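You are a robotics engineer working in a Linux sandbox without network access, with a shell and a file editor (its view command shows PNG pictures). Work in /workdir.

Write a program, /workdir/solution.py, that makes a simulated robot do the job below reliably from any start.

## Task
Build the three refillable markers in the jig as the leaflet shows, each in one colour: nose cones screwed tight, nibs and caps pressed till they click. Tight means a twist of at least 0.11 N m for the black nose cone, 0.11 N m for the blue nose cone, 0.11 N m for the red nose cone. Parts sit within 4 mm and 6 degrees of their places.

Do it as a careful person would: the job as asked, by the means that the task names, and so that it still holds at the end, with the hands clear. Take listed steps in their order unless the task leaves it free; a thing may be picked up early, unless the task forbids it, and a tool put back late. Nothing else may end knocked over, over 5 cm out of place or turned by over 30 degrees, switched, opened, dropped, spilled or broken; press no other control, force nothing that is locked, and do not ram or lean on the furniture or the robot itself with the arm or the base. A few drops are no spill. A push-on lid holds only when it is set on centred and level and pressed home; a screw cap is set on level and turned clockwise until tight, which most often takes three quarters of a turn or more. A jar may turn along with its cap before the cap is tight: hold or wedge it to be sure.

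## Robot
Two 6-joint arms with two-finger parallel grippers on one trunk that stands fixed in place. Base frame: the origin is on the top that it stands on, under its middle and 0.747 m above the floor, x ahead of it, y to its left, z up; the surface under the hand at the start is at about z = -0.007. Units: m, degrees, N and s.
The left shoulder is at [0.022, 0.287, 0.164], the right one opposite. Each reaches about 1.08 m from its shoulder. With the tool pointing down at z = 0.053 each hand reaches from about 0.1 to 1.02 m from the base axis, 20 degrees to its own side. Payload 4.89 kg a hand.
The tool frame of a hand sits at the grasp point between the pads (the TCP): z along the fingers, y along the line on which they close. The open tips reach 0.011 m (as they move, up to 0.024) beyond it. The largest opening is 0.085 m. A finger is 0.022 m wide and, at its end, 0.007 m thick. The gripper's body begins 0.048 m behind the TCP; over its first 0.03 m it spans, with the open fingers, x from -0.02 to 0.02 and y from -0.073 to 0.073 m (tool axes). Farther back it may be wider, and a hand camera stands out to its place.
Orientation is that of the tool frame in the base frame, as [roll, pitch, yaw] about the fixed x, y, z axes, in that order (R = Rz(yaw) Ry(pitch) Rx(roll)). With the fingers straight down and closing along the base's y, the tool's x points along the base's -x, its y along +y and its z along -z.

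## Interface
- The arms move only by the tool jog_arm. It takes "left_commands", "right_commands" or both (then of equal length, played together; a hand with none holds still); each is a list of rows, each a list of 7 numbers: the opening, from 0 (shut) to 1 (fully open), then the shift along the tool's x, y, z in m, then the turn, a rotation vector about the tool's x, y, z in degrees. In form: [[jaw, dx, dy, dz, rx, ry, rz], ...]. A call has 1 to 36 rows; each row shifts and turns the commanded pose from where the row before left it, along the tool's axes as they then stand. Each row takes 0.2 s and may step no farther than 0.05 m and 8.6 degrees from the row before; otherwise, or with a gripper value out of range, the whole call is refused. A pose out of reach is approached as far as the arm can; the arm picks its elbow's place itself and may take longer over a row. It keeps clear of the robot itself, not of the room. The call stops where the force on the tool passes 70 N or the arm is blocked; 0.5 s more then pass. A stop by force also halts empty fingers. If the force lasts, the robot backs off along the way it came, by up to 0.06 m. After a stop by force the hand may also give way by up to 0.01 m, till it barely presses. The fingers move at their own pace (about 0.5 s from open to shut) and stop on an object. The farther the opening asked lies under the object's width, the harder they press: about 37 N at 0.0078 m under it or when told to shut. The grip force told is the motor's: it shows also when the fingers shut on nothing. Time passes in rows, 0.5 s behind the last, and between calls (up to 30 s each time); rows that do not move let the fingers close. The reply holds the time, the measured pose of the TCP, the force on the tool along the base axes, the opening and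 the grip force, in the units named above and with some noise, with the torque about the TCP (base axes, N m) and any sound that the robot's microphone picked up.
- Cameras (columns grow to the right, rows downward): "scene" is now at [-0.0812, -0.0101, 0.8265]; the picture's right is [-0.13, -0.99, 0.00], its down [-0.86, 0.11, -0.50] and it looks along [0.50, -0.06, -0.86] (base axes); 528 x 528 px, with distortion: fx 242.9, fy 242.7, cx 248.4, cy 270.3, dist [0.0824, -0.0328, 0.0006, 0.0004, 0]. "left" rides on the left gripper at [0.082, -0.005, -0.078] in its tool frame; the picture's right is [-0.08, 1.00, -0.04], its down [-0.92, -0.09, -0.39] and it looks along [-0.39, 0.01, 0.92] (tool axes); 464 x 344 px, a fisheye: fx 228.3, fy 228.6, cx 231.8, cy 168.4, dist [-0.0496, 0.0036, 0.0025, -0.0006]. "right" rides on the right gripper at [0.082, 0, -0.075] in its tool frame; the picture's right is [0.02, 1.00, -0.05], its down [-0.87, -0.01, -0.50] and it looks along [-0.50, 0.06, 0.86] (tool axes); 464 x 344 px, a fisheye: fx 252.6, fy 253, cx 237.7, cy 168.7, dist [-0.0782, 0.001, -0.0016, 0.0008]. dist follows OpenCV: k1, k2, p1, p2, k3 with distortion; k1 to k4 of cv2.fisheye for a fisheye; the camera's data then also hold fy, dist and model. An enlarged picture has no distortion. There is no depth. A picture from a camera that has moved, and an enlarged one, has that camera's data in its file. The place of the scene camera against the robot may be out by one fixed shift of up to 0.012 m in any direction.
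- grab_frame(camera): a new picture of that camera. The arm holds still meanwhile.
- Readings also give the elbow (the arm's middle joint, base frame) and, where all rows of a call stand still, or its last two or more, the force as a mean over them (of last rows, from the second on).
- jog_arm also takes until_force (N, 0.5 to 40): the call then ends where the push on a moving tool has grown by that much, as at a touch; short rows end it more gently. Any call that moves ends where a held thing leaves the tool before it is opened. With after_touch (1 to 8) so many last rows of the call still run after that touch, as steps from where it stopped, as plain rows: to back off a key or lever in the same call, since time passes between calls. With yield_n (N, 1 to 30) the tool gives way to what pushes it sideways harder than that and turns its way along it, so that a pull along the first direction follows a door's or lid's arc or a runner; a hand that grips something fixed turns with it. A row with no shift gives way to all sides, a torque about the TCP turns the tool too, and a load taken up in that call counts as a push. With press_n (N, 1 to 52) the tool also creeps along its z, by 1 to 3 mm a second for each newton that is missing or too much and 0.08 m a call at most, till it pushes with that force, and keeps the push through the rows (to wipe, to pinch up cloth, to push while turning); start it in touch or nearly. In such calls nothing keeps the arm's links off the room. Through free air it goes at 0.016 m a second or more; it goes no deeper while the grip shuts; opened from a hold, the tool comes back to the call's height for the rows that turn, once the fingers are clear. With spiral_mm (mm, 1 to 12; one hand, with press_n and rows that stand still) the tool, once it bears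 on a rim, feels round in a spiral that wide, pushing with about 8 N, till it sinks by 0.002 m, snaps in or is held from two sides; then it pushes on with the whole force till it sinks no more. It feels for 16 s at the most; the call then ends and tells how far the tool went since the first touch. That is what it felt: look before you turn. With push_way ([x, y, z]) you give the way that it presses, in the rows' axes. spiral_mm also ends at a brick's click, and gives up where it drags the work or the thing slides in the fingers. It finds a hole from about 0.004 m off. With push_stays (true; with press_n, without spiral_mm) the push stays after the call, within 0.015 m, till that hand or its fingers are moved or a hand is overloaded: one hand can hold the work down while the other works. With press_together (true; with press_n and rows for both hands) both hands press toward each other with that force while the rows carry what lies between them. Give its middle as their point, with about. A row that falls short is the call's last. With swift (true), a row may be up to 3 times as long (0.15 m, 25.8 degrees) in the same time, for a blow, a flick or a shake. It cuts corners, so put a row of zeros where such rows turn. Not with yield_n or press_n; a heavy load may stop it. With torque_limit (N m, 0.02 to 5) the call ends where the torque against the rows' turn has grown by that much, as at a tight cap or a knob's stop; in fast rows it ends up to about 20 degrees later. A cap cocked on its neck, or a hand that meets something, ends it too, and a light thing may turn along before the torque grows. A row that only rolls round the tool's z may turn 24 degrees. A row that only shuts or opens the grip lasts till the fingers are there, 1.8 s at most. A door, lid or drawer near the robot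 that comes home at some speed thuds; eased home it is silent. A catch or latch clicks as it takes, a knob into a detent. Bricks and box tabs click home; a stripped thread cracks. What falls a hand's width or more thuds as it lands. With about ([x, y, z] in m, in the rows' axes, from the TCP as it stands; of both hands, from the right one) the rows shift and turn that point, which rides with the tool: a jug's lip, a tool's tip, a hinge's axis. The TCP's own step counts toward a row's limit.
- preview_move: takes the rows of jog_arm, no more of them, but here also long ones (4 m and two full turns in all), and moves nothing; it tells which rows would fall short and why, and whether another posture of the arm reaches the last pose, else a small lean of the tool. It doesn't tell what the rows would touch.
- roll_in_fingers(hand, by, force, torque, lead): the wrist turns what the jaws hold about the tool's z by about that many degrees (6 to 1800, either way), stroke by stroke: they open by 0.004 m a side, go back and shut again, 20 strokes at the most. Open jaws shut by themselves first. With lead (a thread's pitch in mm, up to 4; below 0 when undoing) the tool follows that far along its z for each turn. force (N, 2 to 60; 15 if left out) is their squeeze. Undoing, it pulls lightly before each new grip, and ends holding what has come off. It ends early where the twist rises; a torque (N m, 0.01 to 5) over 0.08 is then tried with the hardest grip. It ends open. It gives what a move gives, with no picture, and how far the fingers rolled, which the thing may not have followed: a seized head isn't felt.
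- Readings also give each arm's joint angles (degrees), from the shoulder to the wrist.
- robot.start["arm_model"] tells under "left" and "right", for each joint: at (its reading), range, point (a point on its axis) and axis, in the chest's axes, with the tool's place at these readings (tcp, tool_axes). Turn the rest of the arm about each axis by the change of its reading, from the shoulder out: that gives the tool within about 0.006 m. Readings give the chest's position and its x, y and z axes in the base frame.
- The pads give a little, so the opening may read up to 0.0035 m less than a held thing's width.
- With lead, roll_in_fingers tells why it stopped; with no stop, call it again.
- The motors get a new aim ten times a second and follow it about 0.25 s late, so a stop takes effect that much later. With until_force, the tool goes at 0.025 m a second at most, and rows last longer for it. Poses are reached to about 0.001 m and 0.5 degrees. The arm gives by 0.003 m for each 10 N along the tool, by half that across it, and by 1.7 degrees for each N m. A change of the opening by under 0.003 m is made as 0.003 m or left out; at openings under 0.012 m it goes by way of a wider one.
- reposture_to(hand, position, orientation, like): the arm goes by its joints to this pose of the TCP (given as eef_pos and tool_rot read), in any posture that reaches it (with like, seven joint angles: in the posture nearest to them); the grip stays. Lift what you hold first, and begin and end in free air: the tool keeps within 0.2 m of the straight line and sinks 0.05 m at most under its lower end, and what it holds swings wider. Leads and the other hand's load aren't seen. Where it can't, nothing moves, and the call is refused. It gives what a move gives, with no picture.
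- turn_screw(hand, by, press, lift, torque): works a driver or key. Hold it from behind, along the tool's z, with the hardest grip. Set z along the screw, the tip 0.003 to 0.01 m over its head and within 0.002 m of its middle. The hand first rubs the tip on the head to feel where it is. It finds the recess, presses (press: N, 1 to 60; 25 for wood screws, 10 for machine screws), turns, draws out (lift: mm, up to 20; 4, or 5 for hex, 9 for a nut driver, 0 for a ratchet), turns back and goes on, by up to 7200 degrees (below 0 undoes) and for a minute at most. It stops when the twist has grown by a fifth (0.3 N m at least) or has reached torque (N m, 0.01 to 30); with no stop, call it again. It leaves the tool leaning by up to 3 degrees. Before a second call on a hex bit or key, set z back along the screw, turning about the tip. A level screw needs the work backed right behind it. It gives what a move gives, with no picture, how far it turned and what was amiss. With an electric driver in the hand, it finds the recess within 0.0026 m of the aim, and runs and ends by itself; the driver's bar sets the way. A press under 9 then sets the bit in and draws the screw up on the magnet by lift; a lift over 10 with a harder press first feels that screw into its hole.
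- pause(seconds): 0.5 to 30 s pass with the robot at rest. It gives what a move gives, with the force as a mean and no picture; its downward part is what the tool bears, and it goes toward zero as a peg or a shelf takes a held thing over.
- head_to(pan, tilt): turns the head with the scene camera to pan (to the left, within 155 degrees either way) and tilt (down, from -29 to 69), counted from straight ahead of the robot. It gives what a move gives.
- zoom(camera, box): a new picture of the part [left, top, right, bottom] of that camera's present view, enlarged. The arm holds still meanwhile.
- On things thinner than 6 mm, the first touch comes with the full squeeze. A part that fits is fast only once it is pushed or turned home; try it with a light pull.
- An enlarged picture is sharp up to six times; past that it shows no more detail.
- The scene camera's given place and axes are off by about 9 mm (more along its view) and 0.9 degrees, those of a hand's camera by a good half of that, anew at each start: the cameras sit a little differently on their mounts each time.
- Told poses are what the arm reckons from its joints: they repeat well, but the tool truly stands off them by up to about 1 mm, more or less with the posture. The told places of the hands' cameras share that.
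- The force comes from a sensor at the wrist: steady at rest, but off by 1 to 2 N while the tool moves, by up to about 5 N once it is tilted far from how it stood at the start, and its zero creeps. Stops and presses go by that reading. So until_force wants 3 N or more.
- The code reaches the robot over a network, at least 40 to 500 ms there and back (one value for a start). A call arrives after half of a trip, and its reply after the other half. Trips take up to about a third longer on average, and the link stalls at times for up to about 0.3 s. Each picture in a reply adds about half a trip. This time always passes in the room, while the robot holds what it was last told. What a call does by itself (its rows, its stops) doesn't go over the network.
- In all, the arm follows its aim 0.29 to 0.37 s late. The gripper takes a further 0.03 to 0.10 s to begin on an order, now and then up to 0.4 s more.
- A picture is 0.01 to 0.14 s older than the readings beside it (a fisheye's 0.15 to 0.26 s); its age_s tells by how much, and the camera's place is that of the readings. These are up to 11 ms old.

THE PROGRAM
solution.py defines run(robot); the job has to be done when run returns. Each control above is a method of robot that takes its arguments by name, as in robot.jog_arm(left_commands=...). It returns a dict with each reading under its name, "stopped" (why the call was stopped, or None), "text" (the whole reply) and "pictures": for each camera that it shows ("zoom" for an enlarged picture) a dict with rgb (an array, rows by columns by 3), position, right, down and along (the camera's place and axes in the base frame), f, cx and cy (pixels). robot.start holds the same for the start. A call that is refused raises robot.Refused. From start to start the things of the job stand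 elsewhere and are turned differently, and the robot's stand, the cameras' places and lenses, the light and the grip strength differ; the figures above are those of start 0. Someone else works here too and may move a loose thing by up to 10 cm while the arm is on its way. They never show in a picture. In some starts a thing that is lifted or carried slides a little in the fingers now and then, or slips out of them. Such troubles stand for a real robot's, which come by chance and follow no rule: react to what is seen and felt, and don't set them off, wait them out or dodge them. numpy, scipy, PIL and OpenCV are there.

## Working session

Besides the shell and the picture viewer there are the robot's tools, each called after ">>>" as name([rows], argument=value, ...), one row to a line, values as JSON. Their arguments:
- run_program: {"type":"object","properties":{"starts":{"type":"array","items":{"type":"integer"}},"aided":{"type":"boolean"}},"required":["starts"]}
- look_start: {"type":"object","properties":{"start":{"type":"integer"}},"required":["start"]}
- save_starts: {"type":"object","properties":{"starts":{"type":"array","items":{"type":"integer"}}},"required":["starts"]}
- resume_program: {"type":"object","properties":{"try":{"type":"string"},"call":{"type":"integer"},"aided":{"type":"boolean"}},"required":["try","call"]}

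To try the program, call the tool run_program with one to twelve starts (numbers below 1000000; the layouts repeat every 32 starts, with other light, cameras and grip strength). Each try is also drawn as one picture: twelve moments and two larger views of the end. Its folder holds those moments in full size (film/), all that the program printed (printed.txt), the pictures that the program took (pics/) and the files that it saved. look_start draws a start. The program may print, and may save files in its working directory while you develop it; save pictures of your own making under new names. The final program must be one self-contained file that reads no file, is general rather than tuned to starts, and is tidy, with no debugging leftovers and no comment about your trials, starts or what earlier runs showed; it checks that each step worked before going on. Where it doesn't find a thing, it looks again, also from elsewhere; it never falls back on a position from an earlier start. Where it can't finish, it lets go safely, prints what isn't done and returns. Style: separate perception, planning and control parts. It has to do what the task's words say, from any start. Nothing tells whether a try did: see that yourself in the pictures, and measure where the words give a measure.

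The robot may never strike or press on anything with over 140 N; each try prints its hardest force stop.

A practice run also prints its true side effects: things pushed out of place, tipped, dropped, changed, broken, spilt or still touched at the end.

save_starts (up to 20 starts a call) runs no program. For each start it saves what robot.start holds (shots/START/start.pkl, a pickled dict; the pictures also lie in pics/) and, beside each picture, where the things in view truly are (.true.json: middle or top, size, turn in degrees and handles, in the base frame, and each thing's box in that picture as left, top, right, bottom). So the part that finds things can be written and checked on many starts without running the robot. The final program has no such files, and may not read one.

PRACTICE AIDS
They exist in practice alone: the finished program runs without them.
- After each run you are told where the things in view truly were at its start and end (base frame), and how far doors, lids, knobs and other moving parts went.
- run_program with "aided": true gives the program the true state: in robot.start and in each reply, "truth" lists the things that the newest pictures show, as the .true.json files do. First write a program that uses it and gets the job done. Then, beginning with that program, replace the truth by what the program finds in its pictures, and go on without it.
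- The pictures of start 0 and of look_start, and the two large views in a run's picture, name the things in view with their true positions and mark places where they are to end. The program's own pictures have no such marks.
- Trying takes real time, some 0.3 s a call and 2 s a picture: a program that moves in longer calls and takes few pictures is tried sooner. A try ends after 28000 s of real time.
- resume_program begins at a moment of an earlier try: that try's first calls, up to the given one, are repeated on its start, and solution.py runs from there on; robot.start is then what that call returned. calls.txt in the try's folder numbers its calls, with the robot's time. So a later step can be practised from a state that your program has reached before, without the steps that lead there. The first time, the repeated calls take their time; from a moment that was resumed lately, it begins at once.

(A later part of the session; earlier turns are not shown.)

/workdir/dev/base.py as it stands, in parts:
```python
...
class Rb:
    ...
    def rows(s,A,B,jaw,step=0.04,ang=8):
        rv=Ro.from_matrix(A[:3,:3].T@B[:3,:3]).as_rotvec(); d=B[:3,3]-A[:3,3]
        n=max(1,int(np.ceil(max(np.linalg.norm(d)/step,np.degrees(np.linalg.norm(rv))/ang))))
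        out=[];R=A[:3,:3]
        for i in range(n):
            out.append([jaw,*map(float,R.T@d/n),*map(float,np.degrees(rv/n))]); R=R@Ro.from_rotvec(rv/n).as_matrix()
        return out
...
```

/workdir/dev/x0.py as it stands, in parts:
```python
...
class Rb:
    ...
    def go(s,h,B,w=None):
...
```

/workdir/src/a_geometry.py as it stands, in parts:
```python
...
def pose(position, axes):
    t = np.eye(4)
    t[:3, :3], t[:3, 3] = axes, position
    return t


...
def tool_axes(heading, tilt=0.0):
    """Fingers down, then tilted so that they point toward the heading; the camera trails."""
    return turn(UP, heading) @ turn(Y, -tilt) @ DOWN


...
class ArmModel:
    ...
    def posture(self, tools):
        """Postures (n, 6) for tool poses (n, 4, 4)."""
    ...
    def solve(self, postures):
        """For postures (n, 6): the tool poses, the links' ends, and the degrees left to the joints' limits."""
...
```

```bash
cd /workdir && cat src/c_planning.py && cat dev/x0.py && cat dev/e7.py
```

```text
# ======================================================================================
# Planning
# ======================================================================================

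POSTURE_METRIC = np.array([1, 1, 1, 0.004, 0.004, 0.002])  # metres that the hand sweeps for each unit
TRAVEL_GAP = 0.015


@dataclass
class Space:
    """The room that one arm has, with its fingers at one opening, maybe holding a part (tool frame)."""
    arm: ArmModel
    solids: list
    opening: float
    held: Part = None

    def finger_gap(self, tools):
        return self._gap(tools, hand_balls(round(self.opening * 1000))[0])

    def held_gap(self, tools):
        points = self.held.surface()
        return self._gap(tools, np.column_stack([points, np.zeros(len(points))]))

    def body_gap(self, postures):
        """The room to spare for the arm and the hand's body; below 0 also if a joint is at its limit."""
        tools, ends, slack = self.arm.solve(postures)
        gap = np.where(slack < 0, -1.0, 1.0)
        fine = slack >= 0
        if fine.any():
            tools, ends = tools[fine], ends[fine]
            body = hand_balls(round(self.opening * 1000))[1]
            hand = np.vstack([body[-11:], [(0, 0, 0, 0.03 + self.opening / 2), (0, 0, -0.06, 0.07)]])
            wrist, wrist_radii = self.arm.link_balls(ends, (5, 6, 7))
            gap[fine] = np.minimum.reduce([
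                self._gap(tools, body) - 0.002,
                gap_to(self.solids, wrist, wrist_radii) - 0.008,
                gap_to(self.solids, *self.arm.link_balls(ends, (1,))) - 0.004,
                gap_to(self.solids, *self.arm.link_balls(ends, (2, 3, 4))) - 0.008,
                self.arm.self_gap(ends, self._placed(tools, hand), hand[:, 3], (0, 1, 2, 3, 4)) - 0.01,
                self.arm.self_gap(ends, wrist, wrist_radii, (0, 1, 2)) - 0.005])
        return gap

    def gap(self, postures):
        gap = self.body_gap(postures)
        if (gap >= 0).any():
            tools = self.arm.solve(postures)[0]
            gap = np.minimum(gap, self.finger_gap(tools))
            if self.held is not None:
                gap = np.minimum(gap, self.held_gap(tools))
        return gap

    def gap_at(self, tools):
        return self.gap(self.arm.posture(tools))

    @staticmethod
    def _placed(tools, balls):
        return balls[:, :3] @ tools[:, :3, :3].transpose(0, 2, 1) + tools[:, None, :3, 3]

    def _gap(self, tools, balls):
        return gap_to(self.solids, self._placed(np.reshape(tools, (-1, 4, 4)), balls), balls[:, 3])


def posture_distance(a, b):
    return norm((a - b) * POSTURE_METRIC)


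def find_route(space, start, goal):
    """Postures that lead from one tool pose to another without touching anything, or None."""
    start, goal = space.arm.posture([start, goal])
    end_gaps = space.gap([start, goal])
    if end_gaps[1] < -0.001:
        return None

    def free(a, b, wanted=TRAVEL_GAP):
        path = np.linspace(a, b, int(posture_distance(a, b) / 0.012) + 2)
        needed = np.full(len(path), wanted)
        for end, gap in zip((start, goal), end_gaps):
            away = posture_distance(path, end)
            eased = min(gap, gap / 2) - 0.001 + 0.1 * away if gap > -0.5 else np.where(away < 0.08, -2, wanted)
            needed = np.minimum(needed, eased)
        return all((space.gap(path[i::4]) >= needed[i::4]).all() for i in (1, 3, 2, 0) if i < len(path))

    def raised(posture, height):
        return np.r_[posture[:2], max(posture[2], height), posture[3:]]

    for height in (0, 0.12, 0.17, 0.22, 0.28, 0.36):
        route = [start, raised(start, height), raised(goal, height), goal]
        if all(free(route[i], route[i + 1]) for i in (1, 0, 2)):
            return route
    for wanted in (TRAVEL_GAP, TRAVEL_GAP / 3):
        route = grow_trees(start, goal, lambda a, b: free(a, b, wanted))
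        if route:
            return route
    return None


def grow_trees(start, goal, free):
    """Two random trees of postures grow toward each other; the route found is then cut short."""
    random = np.random.default_rng(1)
    low = np.minimum(start, goal) - [0.12, 0.15, 0.02, 30, 30, 40]
    high = np.maximum(start, goal) + [0.15, 0.15, 0.2, 30, 30, 40]
    trees = [[[start]], [[goal]]]
    for attempt in range(300):
        tree, other = trees[attempt % 2], trees[1 - attempt % 2]
        aim = random.uniform(low, high)
        branch = min(tree, key=lambda b: posture_distance(b[-1], aim))
        share = min(1, random.uniform(0.03, 0.25) / posture_distance(branch[-1], aim))
        new = branch[-1] + share * (aim - branch[-1])
        if not free(branch[-1], new):
            continue
        tree.append(branch + [new])
        twig = min(other, key=lambda b: posture_distance(b[-1], new))
        if free(new, twig[-1]):
            route = (tree[-1] + twig[::-1])[::-1 if attempt % 2 else 1]
            short = [0]
            while short[-1] < len(route) - 1:
                at = short[-1]
                short.append(next(i for i in range(len(route) - 1, at, -1) if i == at + 1 or free(route[at], route[i])))
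            return [route[i] for i in short]
    return None

# ---- experiment helpers (start 0 only)
import pickle,time
np.set_printoptions(precision=4,suppress=True,linewidth=220)
T0=time.time(); S=0.9525; BZ=0.0015
BF=pose([0.3501,-0.0395,BZ],turn(UP,10.9))
def bb(n,lo,hi): return box(n,BF,np.array(lo)*S/1000,np.array(hi)*S/1000)
FIX=POST+[bb('table',(-900,-900,-100),(900,900,-9)),bb('board',(-180,-380,-20),(140,380,0)),bb('jig',(-35,-115,0),(35,115,42)),bb('rack',(33,168,0),(67,342,34)),bb('carts',(40,180,0),(60,330,112)),bb('bar',(-13,-338,0),(13,-172,16)),bb('wall',(385,-900,0),(600,900,1500)),
  box('leaflet',BF@pose([0.155,0,-0.009],turn(Y,32)),(0,0.03,0),(0.2,0.47,0.32))]
HOLE={c:apply(BF,np.array([5,y,42])*S/1000) for c,y in zip(COLOURS,(80,0,-80))}
CAL=np.array([-0.0066,-0.0079,0.0033,-0.0117,0.0079,0.0115])
def proj(p,P):
    d=np.asarray(P,float)-p['position']; x,y,z=d@p['right'],d@p['down'],d@p['along']
    m=p.get('model'); k=p.get('dist')
    if m=='fisheye':
        r=np.hypot(x,y); th=np.arctan2(r,z); td=th*(1+k[0]*th**2+k[1]*th**4+k[2]*th**6+k[3]*th**8); a,b=x*td/np.maximum(r,1e-9),y*td/np.maximum(r,1e-9)
    else: a,b=x/z,y/z
    return np.stack([p['cx']+p['f']*a,p['cy']+p.get('fy',p['f'])*b],-1)
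class Rb:
    def __init__(s,robot):
        s.r=robot; s.s0=pickle.load(open('/workdir/shots/0/start.pkl','rb')); s.last=robot.start if 'time_s' in robot.start else robot.pause(seconds=0.5)
        s.arm={h:ArmModel(s.s0['arm_model'][h],np.array(s.s0['chest position'])) for h in HANDS}
        s.w={h:min(0.085,s.last[h+'_gripper_width']) if s.last[h+'_finger_force']<5 else 0 for h in HANDS}; s.log=[]
    def T(s,h,l=None): l=l or s.last; return pose(l[h+'_eef_pos'],Rotation.from_euler('xyz',l[h+'_tool_rot'],degrees=True).as_matrix())
    def jog(s,h,rows,**k):
        for i in range(0,len(rows),36):
            s.last=s.r.jog_arm(**{h+'_commands':rows[i:i+36]},**k)
            if s.last['stopped']: break
        return s.last
    def follow(s,h,Ts,**k):
        A=s.T(h); rows=[]
        for B in Ts:
            D=np.linalg.inv(A)@B; rows.append([s.w[h]/0.085,*map(float,D[:3,3]),*map(float,Rotation.from_matrix(D[:3,:3]).as_rotvec(degrees=True))]); A=B
        return s.jog(h,rows,**k)
    def space(s,h,extra=[]):
        o=OTHER[h]; T=s.T(o); oth=s.arm[o].link_solids(s.arm[o].solve(s.arm[o].posture(T))[1][0])+hand_solids(T,s.last[o+'_gripper_width'])
        for x in oth: x.skin+=0.015
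        return Space(s.arm[h],FIX+oth+extra+getattr(s,'extra',[]),max(s.w[h],s.last[h+'_gripper_width']))
    def go(s,h,B,w=None):
        if w is not None: s.w[h]=w
        sp=s.space(h); t=time.time(); r=find_route(sp,s.T(h),B)
        if r is None: raise Exception(f'no route {sp.gap_at([s.T(h),B])} {sp.arm.posture(B)}')
        Ts=[]
        for a,b in zip(r,r[1:]):
            n=int(np.ceil(max(norm((b-a)[:3])/0.035,np.abs((b-a)[3:]).sum()/7+norm((b-a)[:2])/0.05)))
            if n: Ts+=list(s.arm[h].solve(np.linspace(a,b,n+1)[1:])[0])
        s.follow(h,Ts+[B]); e=B[:3,3]-s.T(h)[:3,3]
        if norm(e)>0.0003: s.follow(h,[B,B,B]) if norm(e)<0.01 else s.show(h,'FAR')
    def by(s,h,d,step=0.01,still=0,**k):
        A=s.T(h); d=np.array(d,float); n=int(np.ceil(norm(d)/step)); return s.follow(h,[shifted(A,d*(i+1)/n) for i in range(n)]+[shifted(A,d)]*still,**k)
    def grip(s,h,w,n=2):
        s.w[h]=w; return s.jog(h,[[w/0.085,0,0,0,0,0,0]]*n)
    def still(s,h,n=2,**k): return s.jog(h,[[s.w[h]/0.085,0,0,0,0,0,0]]*n,**k)
    def press(s,h,N,n=10,**k): return s.still(h,n,press_n=N,push_way=[float(x) for x in -s.T(h)[2,:3]],**k)
    def show(s,h,tag=''):
        l=s.last; extra=[x for x in l['text'].split('\n') if not x.startswith(('left_','right_','time_s','chest','head')) and 'joints allow' not in x]
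        print(tag,'real %.0f'%(time.time()-T0),'t',l['time_s'],l[h+'_eef_pos'],l[h+'_tool_rot'],'F',l[h+'_ft_force'],'M',l[h+'_ft_torque'],'w',l[h+'_gripper_width'],l[h+'_finger_force'],[x[:110] for x in extra])
    def zat(s,h,P,half,tag=''):
        p=dict(s.s0['pictures'][h])
        if h!='scene':
            D=s.T(h)@np.linalg.inv(s.T(h,s.s0)); p['position']=apply(D,p['position'])
            for k in('right','down','along'): p[k]=D[:3,:3]@p[k]
        u=proj(p,P); r=max(40,p['f']*half/norm(np.asarray(P)-p['position'])); H,W=p['rgb'].shape[:2]; r=min(r,H/2-1); u=np.clip(u,[r,r],[W-r,H-r])
        z=s.r.zoom(camera=h,box=[int(x) for x in(u[0]-r,u[1]-r,u[0]+r,u[1]+r)])
        s.log.append(dict(tag=tag,cam=h,pic=z['pictures']['zoom'],L=s.T('left'),R=s.T('right'),truth=z.get('truth'))); pickle.dump(s.log,open('log.pkl','wb')); s.truth={t['name']:t for t in z.get('truth',[])}
    def tr(s,*names):
        for n in names: t=s.truth.get(n,{}); print('   TRUTH',n,t.get('centre'),t.get('tilt'),t.get('yaw'),t.get('foot_top_z'))
def grasp_pose(part,alpha,g,d,flip,w):
    a=part.axis; n=unit(UP-a*(a@UP)); z=-(a*np.cos(np.radians(alpha))+n*np.sin(np.radians(alpha))); y=np.cross(n,a)*(-1 if flip else 1)
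    return pose(part.at(g)+z*(d-tip_reach(w)),np.column_stack([np.cross(y,z),y,z]))
def place_pose(held,foot,heading):
    R=turn_onto(held.axis,UP); z=R[:,2] if abs(R[2,2])<0.99 else -R[:,0]; R=turn(UP,heading-heading_of(z))@R
    return pose(foot-R@held.foot,R)
def view_pose(P,heading,tilt,d,off=25):
    R=tool_axes(heading,tilt); return pose(P-R@(np.array([-np.sin(np.radians(off)),0,np.cos(np.radians(off))])*d+[0.08,0,-0.077]),R)
def lying(kind,col,c,h): return Part(kind,col,S,UP,UP).placed(np.array(c),direction(h))
def run(robot):
    b=Rb(robot); H=HOLE['red']*[1,1,0]+[0.0005,-0.0002,0]
    b.extra=[cylinder('m',H,H+UP*0.10,0.015)]
    h='left'; b.show(h,'start'); b.grip(h,0)
    b.by(h,-UP*0.04,step=0.005,until_force=4); b.show(h,'touch')
    b.by(h,-UP*0.02,step=0.002,until_force=25); b.show(h,'press')
    b.by(h,UP*0.04); 
    b.go(h,view_pose(H+UP*0.115,-50,20,0.24,50),0.085); b.zat(h,H+UP*0.11,0.04); b.tr('red ink cartridge','red barrel')
    h='right'
    p=lying('cone','red',[0.4125,-0.2337,0.0157],211.5)
    G=grasp_pose(p,60,0.018,0.006,False,0.028)
    b.go(h,shifted(G,UP*0.05),0.04); b.by(h,-UP*0.05,step=0.005,until_force=4); b.show(h,'down'); print(G[:3,3]); b.grip(h,0); b.show(h,'grip'); b.by(h,UP*0.05); b.show(h,'up')
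    held=p.moved(np.linalg.inv(G)); P=place_pose(held,H+UP*0.122,50)
    b.go(h,shifted(P,UP*0.03)); b.by(h,-UP*0.03,still=2); b.show(h,'hover'); print(held.moved(b.T(h)).centre)
    b.zat(h,H+UP*0.12,0.04); b.zat('left',H+UP*0.12,0.04); b.tr('red nose cone','red barrel')
    b.by(h,-UP*0.03,step=0.002,until_force=4); b.show(h,'touch');  print(held.moved(b.T(h)).foot)
    b.zat(h,H+UP*0.12,0.04); b.zat('left',H+UP*0.12,0.04); b.tr('red nose cone','red barrel')
    b.by(h,-UP*0.01,step=0.002,until_force=10); b.show(h,'press');  print(held.moved(b.T(h)).foot)
    b.grip(h,0.045); b.by(h,-b.T(h)[:3,2]*0.05); b.zat('left',H+UP*0.12,0.04); b.tr('red nose cone','red barrel')
    G=pose(H+UP*(0.104+0.005+0.024),tool_axes(10))
    b.go(h,shifted(G,UP*0.05)); b.by(h,-UP*0.05); b.show(h,'on cone')
    b.last=robot.roll_in_fingers(hand=h,by=720,force=20,torque=0.13,lead=2); b.show(h,'roll'); print(b.last['text'][-600:])
    b.zat('left',H+UP*0.12,0.04); b.tr('red nose cone','red barrel')
```

```bash
cd /workdir && cat dev/base.py dev/ortho.py dev/cal0.py last.sh mont.py truth_tab.py
```

```text
import numpy as np, pickle, time
from scipy.spatial.transform import Rotation as Ro
np.set_printoptions(precision=4,suppress=True,linewidth=200)
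def unit(v):
    v=np.asarray(v,float); return v/np.linalg.norm(v)
def pose(p,R):
    T=np.eye(4);T[:3,:3]=R;T[:3,3]=p;return T
def rot(axis,deg): return Ro.from_rotvec(unit(axis)*np.radians(deg)).as_matrix()
DOWN=np.diag([-1.,1,-1])
def tool(yaw=0,tilt=0):
    "tilt>0: the fingers point toward heading yaw, camera underneath"
    return rot([0,0,1],yaw)@rot([0,1,0],-tilt)@DOWN
class Rb:
    def __init__(s,robot):
        s.r=robot; s.last=robot.start; s.jaw={h:min(1,s.last[h+'_gripper_width']/0.085) if s.last[h+'_finger_force']<5 else 0 for h in('left','right')}; s.log=[]
    def T(s,h): return pose(s.last[h+'_eef_pos'],Ro.from_euler('xyz',s.last[h+'_tool_rot'],degrees=True).as_matrix())
    def rows(s,A,B,jaw,step=0.04,ang=8):
        rv=Ro.from_matrix(A[:3,:3].T@B[:3,:3]).as_rotvec(); d=B[:3,3]-A[:3,3]
        n=max(1,int(np.ceil(max(np.linalg.norm(d)/step,np.degrees(np.linalg.norm(rv))/ang))))
        out=[];R=A[:3,:3]
        for i in range(n):
            out.append([jaw,*map(float,R.T@d/n),*map(float,np.degrees(rv/n))]); R=R@Ro.from_rotvec(rv/n).as_matrix()
        return out
    def jog(s,h,rows,**k):
        for i in range(0,len(rows),36):
            s.last=s.r.jog_arm(**{h+'_commands':rows[i:i+36]},**k)
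            if s.last['stopped']: print('STOPPED',s.last['stopped']); break
        return s.last
    def go(s,h,p,R=None,jaw=None,step=0.04,ang=8,**k):
        if jaw is not None: s.jaw[h]=jaw
        A=s.T(h); B=pose(p,A[:3,:3] if R is None else R)
        return s.jog(h,s.rows(A,B,s.jaw[h],step,ang),**k)
    def by(s,h,d,**k): return s.go(h,s.T(h)[:3,3]+d,**k)
    def grip(s,h,w,n=2):
        s.jaw[h]=max(0,min(1,w/0.085)); return s.jog(h,[[s.jaw[h],0,0,0,0,0,0]]*n)
    def show(s,h,tag=''):
        l=s.last; extra=[x for x in l['text'].split('\n') if not x.startswith(('left_','right_','time_s','chest','head'))]
        print(tag,'t',l['time_s'],l[h+'_eef_pos'],l[h+'_tool_rot'],'F',l[h+'_ft_force'],'M',l[h+'_ft_torque'],'w',l[h+'_gripper_width'],l[h+'_finger_force'],extra)
    def zoom(s,cam,box): 
        r=s.r.zoom(camera=cam,box=[int(x) for x in box]); return r
def proj(p,X):
    d=np.asarray(X,float)-p['position']; x,y,z=d@p['right'],d@p['down'],d@p['along']
    m=p.get('model'); k=p.get('dist')
    if m=='fisheye':
        r=np.hypot(x,y); th=np.arctan2(r,z); td=th*(1+k[0]*th**2+k[1]*th**4+k[2]*th**6+k[3]*th**8); a,b=x*td/np.maximum(r,1e-9),y*td/np.maximum(r,1e-9)
    else:
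        a,b=x/z,y/z
        if m=='radial':
            r2=a*a+b*b; g=1+k[0]*r2+k[1]*r2*r2+k[4]*r2**3
            a,b=a*g+2*k[2]*a*b+k[3]*(r2+2*a*a),b*g+k[2]*(r2+2*b*b)+2*k[3]*a*b
    return np.stack([p['cx']+p['f']*a,p['cy']+p.get('fy',p['f'])*b],-1)
def cam_now(b,h):
    p=dict(b.r.start['pictures'][h]) if h in b.r.start.get('pictures',{}) else None
    if p is None or h=='scene':
        if not hasattr(b,'c0'): b.c0={}
        if h not in b.c0: b.c0[h]=(b.r.grab_frame(camera=h)['pictures'][h],None if h=='scene' else b.T(h))
        p,T0=b.c0[h]; p=dict(p)
        if h=='scene': return p
    else: T0=pose(b.r.start[h+'_eef_pos'],Ro.from_euler('xyz',b.r.start[h+'_tool_rot'],degrees=True).as_matrix())
    D=b.T(h)@np.linalg.inv(T0)
    p['position']=D[:3,:3]@p['position']+D[:3,3]
    for k in('right','down','along'): p[k]=D[:3,:3]@p[k]
    return p
def zat(b,h,X,half,tag=''):
    p=cam_now(b,h); u=proj(p,X); r=max(40,p['f']*half/np.linalg.norm(np.asarray(X)-p['position']))
    H,W=p['rgb'].shape[:2]; r=min(r,H/2-1); u=np.clip(u,[r,r],[W-r,H-r])
    z=b.zoom(h,[u[0]-r,u[1]-r,u[0]+r,u[1]+r]); q=z['pictures']['zoom']
    b.log.append(dict(tag=tag,cam=h,pic=q,L=b.T('left'),R=b.T('right'),truth=z.get('truth'),wl=b.last['left_gripper_width'],wr=b.last['right_gripper_width'])); return z
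def save(b): pickle.dump(b.log,open('log.pkl','wb'))
import sys; sys.path.insert(0,'/workdir'); sys.path.insert(0,'/workdir/dev')
from base import *
import cv2
from mont import mont
def ortho(p,O,ex,ey,xr,yr,res,grid=0.01,gamma=0.7):
    xs=np.arange(xr[0],xr[1],res); ys=np.arange(yr[0],yr[1],res)
    X=np.asarray(O)+xs[None,:,None]*np.asarray(ex)+ys[:,None,None]*np.asarray(ey)
    u=proj(p,X).astype(np.float32)
    im=cv2.remap(p['rgb'][:,:,::-1].copy(),u[...,0],u[...,1],cv2.INTER_CUBIC)
    im=(255*(im/255.)**gamma).astype(np.uint8)
    if grid:
        ov=im.copy()
        for g in np.arange(np.ceil(xr[0]/grid),xr[1]/grid):
            c=int(round((g*grid-xr[0])/res)); cv2.line(ov,(c,0),(c,len(ys)),(0,255,255) if g%5==0 else (0,160,0),1)
            if g%5==0: cv2.putText(im,'%d'%round(g*grid*1000),(c+2,10),0,0.4,(0,255,255));cv2.putText(ov,'%d'%round(g*grid*1000),(c+2,10),0,0.4,(0,255,255))
        for g in np.arange(np.ceil(yr[0]/grid),yr[1]/grid):
            c=int(round((g*grid-yr[0])/res)); cv2.line(ov,(0,c),(len(xs),c),(0,255,255) if g%5==0 else (0,160,0),1)
            if g%5==0: cv2.putText(im,'%d'%round(g*grid*1000),(2,c-2),0,0.4,(0,255,255));cv2.putText(ov,'%d'%round(g*grid*1000),(2,c-2),0,0.4,(0,255,255))
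        im=cv2.addWeighted(im,0.7,ov,0.3,0)
    return im
from ortho import *
from scipy.optimize import least_squares
from scipy import ndimage as ndi
L=pickle.load(open('/workdir/runs/005_start0/log.pkl','rb'))
J=np.array([0.35,-0.039,0.042]); ex=rot([0,0,1],11)@[1,0,0]; ey=np.cross([0,0,1],ex)
V=[l for l in L if l['tag']=='jig']
def fix(l,c):
    p=dict(l['pic']); R=l['R'][:3,:3]; D=R@Ro.from_rotvec(c[3:6]).as_matrix()@R.T
    p['position']=p['position']+R@c[:3]
    for k in('right','down','along'): p[k]=D@p[k]
    if len(c)>6: p['f']=p['f']*(1+c[6])
    return p
def dot(p,X):
    X=np.array(X)
    for it in range(3):
        res=0.0002;h=0.022 if it==0 else 0.009
        im=ortho(p,X,ex,ey,(-h,h),(-h,h),res,0,1).astype(float); g=im[...,1]
        if it==0:
            yy,xx=np.mgrid[-45:46,-45:46]; s=cv2.matchTemplate(g.astype(np.float32),(np.hypot(xx,yy)>32).astype(np.float32),cv2.TM_CCOEFF_NORMED); i,j=np.array(np.unravel_index(np.argmax(s),s.shape))+45
        else:
            n=g.shape[0]; yy,xx=np.mgrid[:n,:n]; r=np.hypot(xx*res-h,yy*res-h)
            ring=(r>0.0078)&(r<0.009); A=np.stack([xx,yy,np.ones_like(xx)],-1)
            bg=A@np.linalg.lstsq(A[ring],g[ring],rcond=None)[0]; fg=np.median(g[r<0.004])
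            w=np.clip(((bg-g)/(bg-fg)-0.2)/0.6,0,1)*(r<0.009); i,j=ndi.center_of_mass(w); rad=np.sqrt(w.sum()/np.pi)*res
        X=X+(j*res-h)*ex+(i*res-h)*ey
    return X,rad
obs=[]
for l in V:
    for k in range(3):
        X,rad=dot(l['pic'],J+ey*(k-1)*0.076-ex*0.021); obs.append((l,k,proj(l['pic'],X)))
        if __name__=='__main__': print(k,X,round(rad,4))
def res(x,n):
    c=x[:n];P=x[n:].reshape(3,3); o=[]
    for l,k,u in obs:
        p=fix(l,c); o.append((proj(p,P[k])-u)/p['f']*((P[k]-p['position'])@p['along'])*1000)
    return np.concatenate(o)
for n in (7,6):
    x0=np.r_[np.zeros(n),np.concatenate([J+ey*(k-1)*0.076-ex*0.021 for k in range(3)])]
    r=least_squares(res,x0,args=(n,),loss='soft_l1',f_scale=0.3); C=r.x[:n]; P=r.x[n:].reshape(3,3)
    if __name__=='__main__': print(C,P,np.round(r.fun,2),np.std(r.fun),np.sqrt(np.diag(np.linalg.inv(r.jac.T@r.jac)))*np.std(r.fun)*1000)
#!/bin/bash
# prints the last try and makes a montage of its pictures
R=$(ls -d runs/* | sort | tail -1); echo $R; cut -c1-${W:-420} $R/printed.txt; tail -1 $R/calls.txt
F=$(ls $R/pics/*.png | grep -v '/000_'); [ -n "$F" ] && python3 mont.py v/a.png ${1:-4} ${2:-0.8} $F
import sys,cv2,numpy as np
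def mont(files,out,cols=3,scale=1.0,label=True):
    ims=[cv2.imread(f) if isinstance(f,str) else f for f in files]
    h=max(i.shape[0] for i in ims); w=max(i.shape[1] for i in ims)
    rows=(len(ims)+cols-1)//cols
    M=np.zeros((rows*h,cols*w,3),np.uint8)
    for k,i in enumerate(ims):
        y,x=(k//cols)*h,(k%cols)*w
        M[y:y+i.shape[0],x:x+i.shape[1]]=i
        if label and isinstance(files[k],str): cv2.putText(M,files[k].split('/')[-1][:-4],(x+3,y+12),0,0.45,(0,255,255),1)
    if scale!=1: M=cv2.resize(M,None,fx=scale,fy=scale,interpolation=cv2.INTER_AREA if scale<1 else cv2.INTER_CUBIC)
    cv2.imwrite(out,M)
if __name__=='__main__':
    mont(sys.argv[4:],sys.argv[1],int(sys.argv[2]),float(sys.argv[3]))
import json,glob,pickle
def truth(s):
    d={}
    for f in glob.glob(f'shots/{s}/pics/*.true.json'):
        for t in json.load(open(f))['things']:
            d[t['name']]=t
    return d
if __name__=='__main__':
  for s in range(0,6):
    d=truth(s); print('---',s)
    for k in sorted(d):
        t=d[k]; print(k, {a:b for a,b in t.items() if a not in('name','box')})
```

View /workdir/start0/pics/000_scene.png

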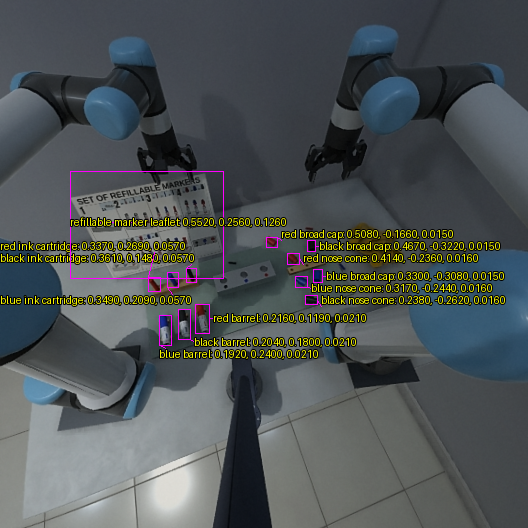

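```bash
cd /workdir && cat runs/010_start0/printed.txt | cut -c1-400; tail -30 runs/010_start0/calls.txt | cut -c1-200; ls runs/010_start0
```

```text
start real 45 t 104.1 [0.3706, -0.1131, 0.1673] [179.5, 0.0, 101.1] F [0.2, -0.5, 0.2] M [0.08, 0.04, -0.02] w 0.0347 0.1 []
touch real 49 t 107.9 [0.3709, -0.1142, 0.1438] [179.5, -0.1, 101.1] F [-0.2, 0.2, 0.4] M [-0.03, -0.02, 0.0] w 0.0 29.6 ['stopped in row 7 (left hand): the force on the tool changed by as much as was asked; the commanded pose now li']
press real 54 t 110.7 [0.3714, -0.1148, 0.1404] [179.5, -0.1, 101.1] F [-0.2, -0.2, 2.1] M [0.08, 0.0, -0.01] w 0.0 26.7 ['stopped in row 10 (left hand): the force on the tool changed by as much as was asked; the commanded pose now l']
   TRUTH red ink cartridge [0.37, -0.114, 0.066] 0 -143.0 [0.014, 0.117]
   TRUTH red barrel [0.37, -0.113, 0.057] 0 10.0 [0.009, 0.105]
down real 67 t 130.2 [0.4051, -0.2377, 0.0479] [-179.6, -30.1, 31.2] F [0.9, 0.0, -0.7] M [0.03, 0.06, 0.06] w 0.0401 0.1 ["right hand out of reach, approached as far as the arm can: row 8 (row 8: the arm would meet the robot's body; "]
[ 0.4059 -0.2378  0.031 ]
grip real 69 t 131.4 [0.4039, -0.2374, 0.053] [-179.4, -30.2, 31.3] F [-0.5, 0.1, 1.9] M [0.04, 0.01, 0.03] w 0.0 28.9 ['stops so far: 1, the hardest at 70 N', 'stopped in row 1 (right hand): the force on the tool passed its limit at 70 N (the readings are from after the']
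up real 72 t 133.5 [0.4045, -0.2373, 0.1006] [-179.5, -30.2, 31.2] F [0.4, -0.1, -0.8] M [0.07, -0.02, 0.02] w 0.0 29.8 ['stops so far: 1, the hardest at 70 N']
Traceback (most recent call last):
  File "solution.py", line 579, in run
    b.go(h,shifted(P,UP*0.03)); b.by(h,-UP*0.03,still=2); b.show(h,'hover'); print(held.moved(b.T(h)).centre)
    ~~~~^^^^^^^^^^^^^^^^^^^^^^
  File "solution.py", line 531, in go
    if r is None: raise Exception(f'no route {sp.gap_at([s.T(h),B])} {sp.arm.posture(B)}')
                  ^^^^^^^^^^^^^^^^^^^^^^^^^^^^^^^^^^^^^^^^^^^^^^^^^^^^^^^^^^^^^^^^^^^^^^^^
Exception: no route [ 0.0374 -1.    ] [[  0.3599  -0.1253   0.1788 -48.0874  41.5387  30.7633]]
30 74.6 s zoom
31 76.5 s jog_arm
32 77.9 s jog_arm
33 79.5 s jog_arm
34 81.3 s jog_arm
35 83.1 s jog_arm
36 84.9 s jog_arm
37 86.7 s jog_arm
38 88.5 s jog_arm
39 90.3 s jog_arm
40 92.2 s jog_arm
41 94.0 s jog_arm
42 96.2 s jog_arm
43 96.5 s zoom
44 99.7 s jog_arm
45 100.0 s zoom
46 102.3 s jog_arm
47 104.1 s jog_arm
48 105.7 s jog_arm
49 107.9 s jog_arm
50 110.7 s jog_arm
51 112.5 s jog_arm
52 115.8 s jog_arm
53 117.4 s jog_arm
54 117.7 s zoom
55 126.0 s jog_arm
56 127.6 s jog_arm
57 130.2 s jog_arm
58 131.4 s jog_arm
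59 133.5 s jog_arm
calls.txt
film
film.png
log.pkl
pics
printed.txt
solution.py
```

```bash
cd /workdir && cat > dev/e8.py <<'EOF'
def run(robot):
    b=Rb(robot); rng=np.random.default_rng(0); out=[]
    b.go('left',pose([0.45,0.45,0.4],tool_axes(0)))
    h='right'
    b.go(h,pose([0.4,-0.2,0.2],tool_axes(20)))
    A=b.T(h); arm=b.arm[h]; q0=arm.posture(A)[0]; t=time.time()
    while len(out)<700:
        q=rng.uniform([0.12,-0.55,0.02,-70,-72,-150],[0.65,0.3,0.2,70,72,150])
        T,ends,slack=arm.solve(q)
        if slack[0]<-12: continue
        path=np.linspace(q0,q,13)[1:]
        if (arm.solve(path)[2]<-12).any(): continue
        P=A; rows=[]
        for B in arm.solve(path)[0]:
            D=np.linalg.inv(P)@B; rows.append([0.5,*map(float,D[:3,3]),*map(float,Rotation.from_matrix(D[:3,:3]).as_rotvec(degrees=True))]); P=B
        try: r=robot.preview_move(right_commands=rows)
        except robot.Refused as e: print('refused',e); continue
        out.append((path,r['text']))
        if len(out)<15: print(q,slack,r['text'][:600], list(r.keys()))
    print('real',time.time()-t, robot.pause(seconds=0.5)['time_s'])
    pickle.dump(out,open('prev.pkl','wb'))
EOF
cat src/a_geometry.py src/c_planning.py dev/x0.py dev/e8.py > solution.py; python3 - <<'EOF'
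import pickle,numpy as np
s=pickle.load(open('/workdir/shots/0/start.pkl','rb'))
for k,v in s['arm_model']['right'].items(): print(k,v)
EOF
```

```text
at [-1.83, -11.07, 0.0, 101.12, 90.0, 90.01, -1.84]
range [[-170.0, 170.0], [-95.0, 112.0], [0.0, 0.0], [2.0, 164.0], [-66.0, 273.0], [-170.0, 170.0], [-175.0, 175.0]]
point [[0.06, -0.42, 0.0], [0.0644, -0.2821, 0.0], [0.0644, -0.2821, 0.0], [-0.0214, -0.4104, 0.4171], [0.3704, -0.4229, 0.4168], [0.3745, -0.296, 0.4168], [0.4744, -0.2992, 0.3168]]
axis [[0.0, 0.0, 1.0], [0.032, 0.9995, 0.0], [0.0, 0.0, 0.0], [0.032, 0.9995, 0.0], [-0.032, -0.9995, 0.0], [-0.9995, 0.032, 0.0007], [-0.0007, -0.0002, -1.0]]
slides [False, False, False, False, False, False, False]
tcp [0.4743, -0.2992, 0.1747]
tool_axes [[-1.0, -0.0002, 0.0007], [-0.0002, 1.0, -0.0002], [-0.0007, -0.0002, -1.0]]
```

>>> run_program(starts=[0], aided=true)

```text
start 0: the program ran to its end; ended at 247 s after 705 calls; force stops 0; side effects: none; picture: runs/011_start0/film.png
truly, at the start (base frame, m): black barrel middle [0.204, 0.18, 0.021], turned 101.0 degrees; black ink cartridge middle [0.361, 0.148, 0.057], turned -127.0 degrees; blue barrel middle [0.192, 0.24, 0.021], turned 101.0 degrees; blue ink cartridge middle [0.349, 0.209, 0.057], turned 94.0 degrees; red barrel middle [0.216, 0.119, 0.021], turned 101.0 degrees; red ink cartridge middle [0.337, 0.269, 0.057], turned -143.0 degrees; black nose cone middle [0.238, -0.262, 0.016], turned -108.0 degrees; black felt nib middle [0.431, 0.001, 0.006], turned 74.0 degrees; black broad cap middle [0.467, -0.322, 0.015], turned 8.0 degrees; blue nose cone middle [0.317, -0.244, 0.016], turned 50.0 degrees; blue felt nib middle [0.368, -0.418, -0.002], turned 21.0 degrees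; blue broad cap middle [0.33, -0.308, 0.015], turned -4.0 degrees; red nose cone middle [0.414, -0.236, 0.016], turned -148.0 degrees; red felt nib middle [0.568, -0.339, -0.002], turned -17.0 degrees; red broad cap middle [0.508, -0.166, 0.015], turned 46.0 degrees; refillable marker leaflet middle [0.552, 0.256, 0.126], turned -80.0 degrees
truly, at the end (base frame, m): black barrel middle [0.204, 0.18, 0.021], turned 101.0 degrees; black ink cartridge middle [0.361, 0.148, 0.057], turned -127.0 degrees; blue barrel middle [0.192, 0.24, 0.021], turned 101.0 degrees; blue ink cartridge middle [0.349, 0.209, 0.057], turned 94.0 degrees; red barrel middle [0.216, 0.119, 0.021], turned 101.0 degrees; red ink cartridge middle [0.337, 0.269, 0.057], turned -143.0 degrees; black nose cone middle [0.238, -0.262, 0.016], turned -108.0 degrees; black felt nib middle [0.431, 0.001, 0.006], turned 74.0 degrees; black broad cap middle [0.467, -0.322, 0.015], turned 8.0 degrees; blue nose cone middle [0.317, -0.244, 0.016], turned 50.0 degrees; blue felt nib middle [0.368, -0.418, -0.002], turned 21.0 degrees; blue broad cap middle [0.33, -0.308, 0.015], turned -4.0 degrees; red nose cone middle [0.414, -0.236, 0.016], turned -148.0 degrees; red felt nib middle [0.568, -0.339, -0.002], turned -17.0 degrees; red broad cap middle [0.508, -0.166, 0.015], turned 46.0 degrees; marker jig middle [0.35, -0.039, 0.022], turned -79.0 degrees
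uth', 'pictures']
[  0.5744  -0.5215   0.1513 -45.4082  52.2978  12.4384] [13.3311] every row is in reach ['stopped', 'text', 'every row is in reach', 'truth', 'pictures']
[ 0.4462 -0.2239  0.1995 67.3169 26.718  45.1378] [45.282] every row is in reach ['stopped', 'text', 'every row is in reach', 'truth', 'pictures']
[  0.4849  -0.2194   0.0443  31.0084   3.651  -56.9274] [56.0265] every row is in reach ['stopped', 'text', 'every row is in reach', 'truth', 'pictures']
[  0.3775   0.2061   0.1881 -19.9087  10.3003 -53.4392] [61.6997] every row is in reach ['stopped', 'text', 'every row is in reach', 'truth', 'pictures']
[  0.435   -0.2628   0.0905  54.6384 -39.2893  36.9561] [32.7107] every row is in reach ['stopped', 'text', 'every row is in reach', 'truth', 'pictures']
[   0.1645    0.1577    0.1617  -36.4883   54.2137 -132.4296] [17.7863] every row is in reach ['stopped', 'text', 'every row is in reach', 'truth', 'pictures']
[   0.2981   -0.4223    0.1011   41.4854  -38.7875 -134.3936] [26.2112] every row is in reach ['stopped', 'text', 'every row is in reach', 'truth', 'pictures']
[  0.3344  -0.3813   0.0363  11.2465 -28.9878  51.5985] [14.0749] every row is in reach ['stopped', 'text', 'every row is in reach', 'truth', 'pictures']
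[  0.2257   0.2508   0.0857 -55.2307  18.5916 128.1464] [40.6506] right hand would fall short: row 12 (row 12: the arm would meet the other arm; short by 0.009 m and 3.0 degrees; no clear posture reaches the last pose from here; it does with the tool turned by [14.0, 1.0, 5.0] degrees about the base axes) ['stopped', 'text', 'right hand would fall short', 'truth', 'pictures']
[  0.3534   0.2614   0.11   -10.468   17.3107 148.529 ] [22.471] every row is in reach ['stopped', 'text', 'every row is in reach', 'truth', 'pictures']
[ 0.6229 -0.159   0.1564 -0.3608  4.221  85.7357] [64.8955] every row is in reach ['stopped', 'text', 'every row is in reach', 'truth', 'pictures']
[  0.3398   0.0743   0.148   60.4884 -55.4497  68.7045] [16.5503] right hand would fall short: row 12 (row 12: the arm would meet the other arm; short by 0.025 m and 13.0 degrees; no clear posture reaches the last pose from here; it does with the tool turned by [-2.0, 4.0, -14.0] degrees about the base axes) ['stopped', 'text', 'right hand would fall short', 'truth', 'pictures']
[  0.6115   0.2727   0.0226  50.9096  69.2921 137.1631] [-7.673] every row is in reach ['stopped', 'text', 'every row is in reach', 'truth', 'pictures']
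real 173.77637457847595 246.8
```

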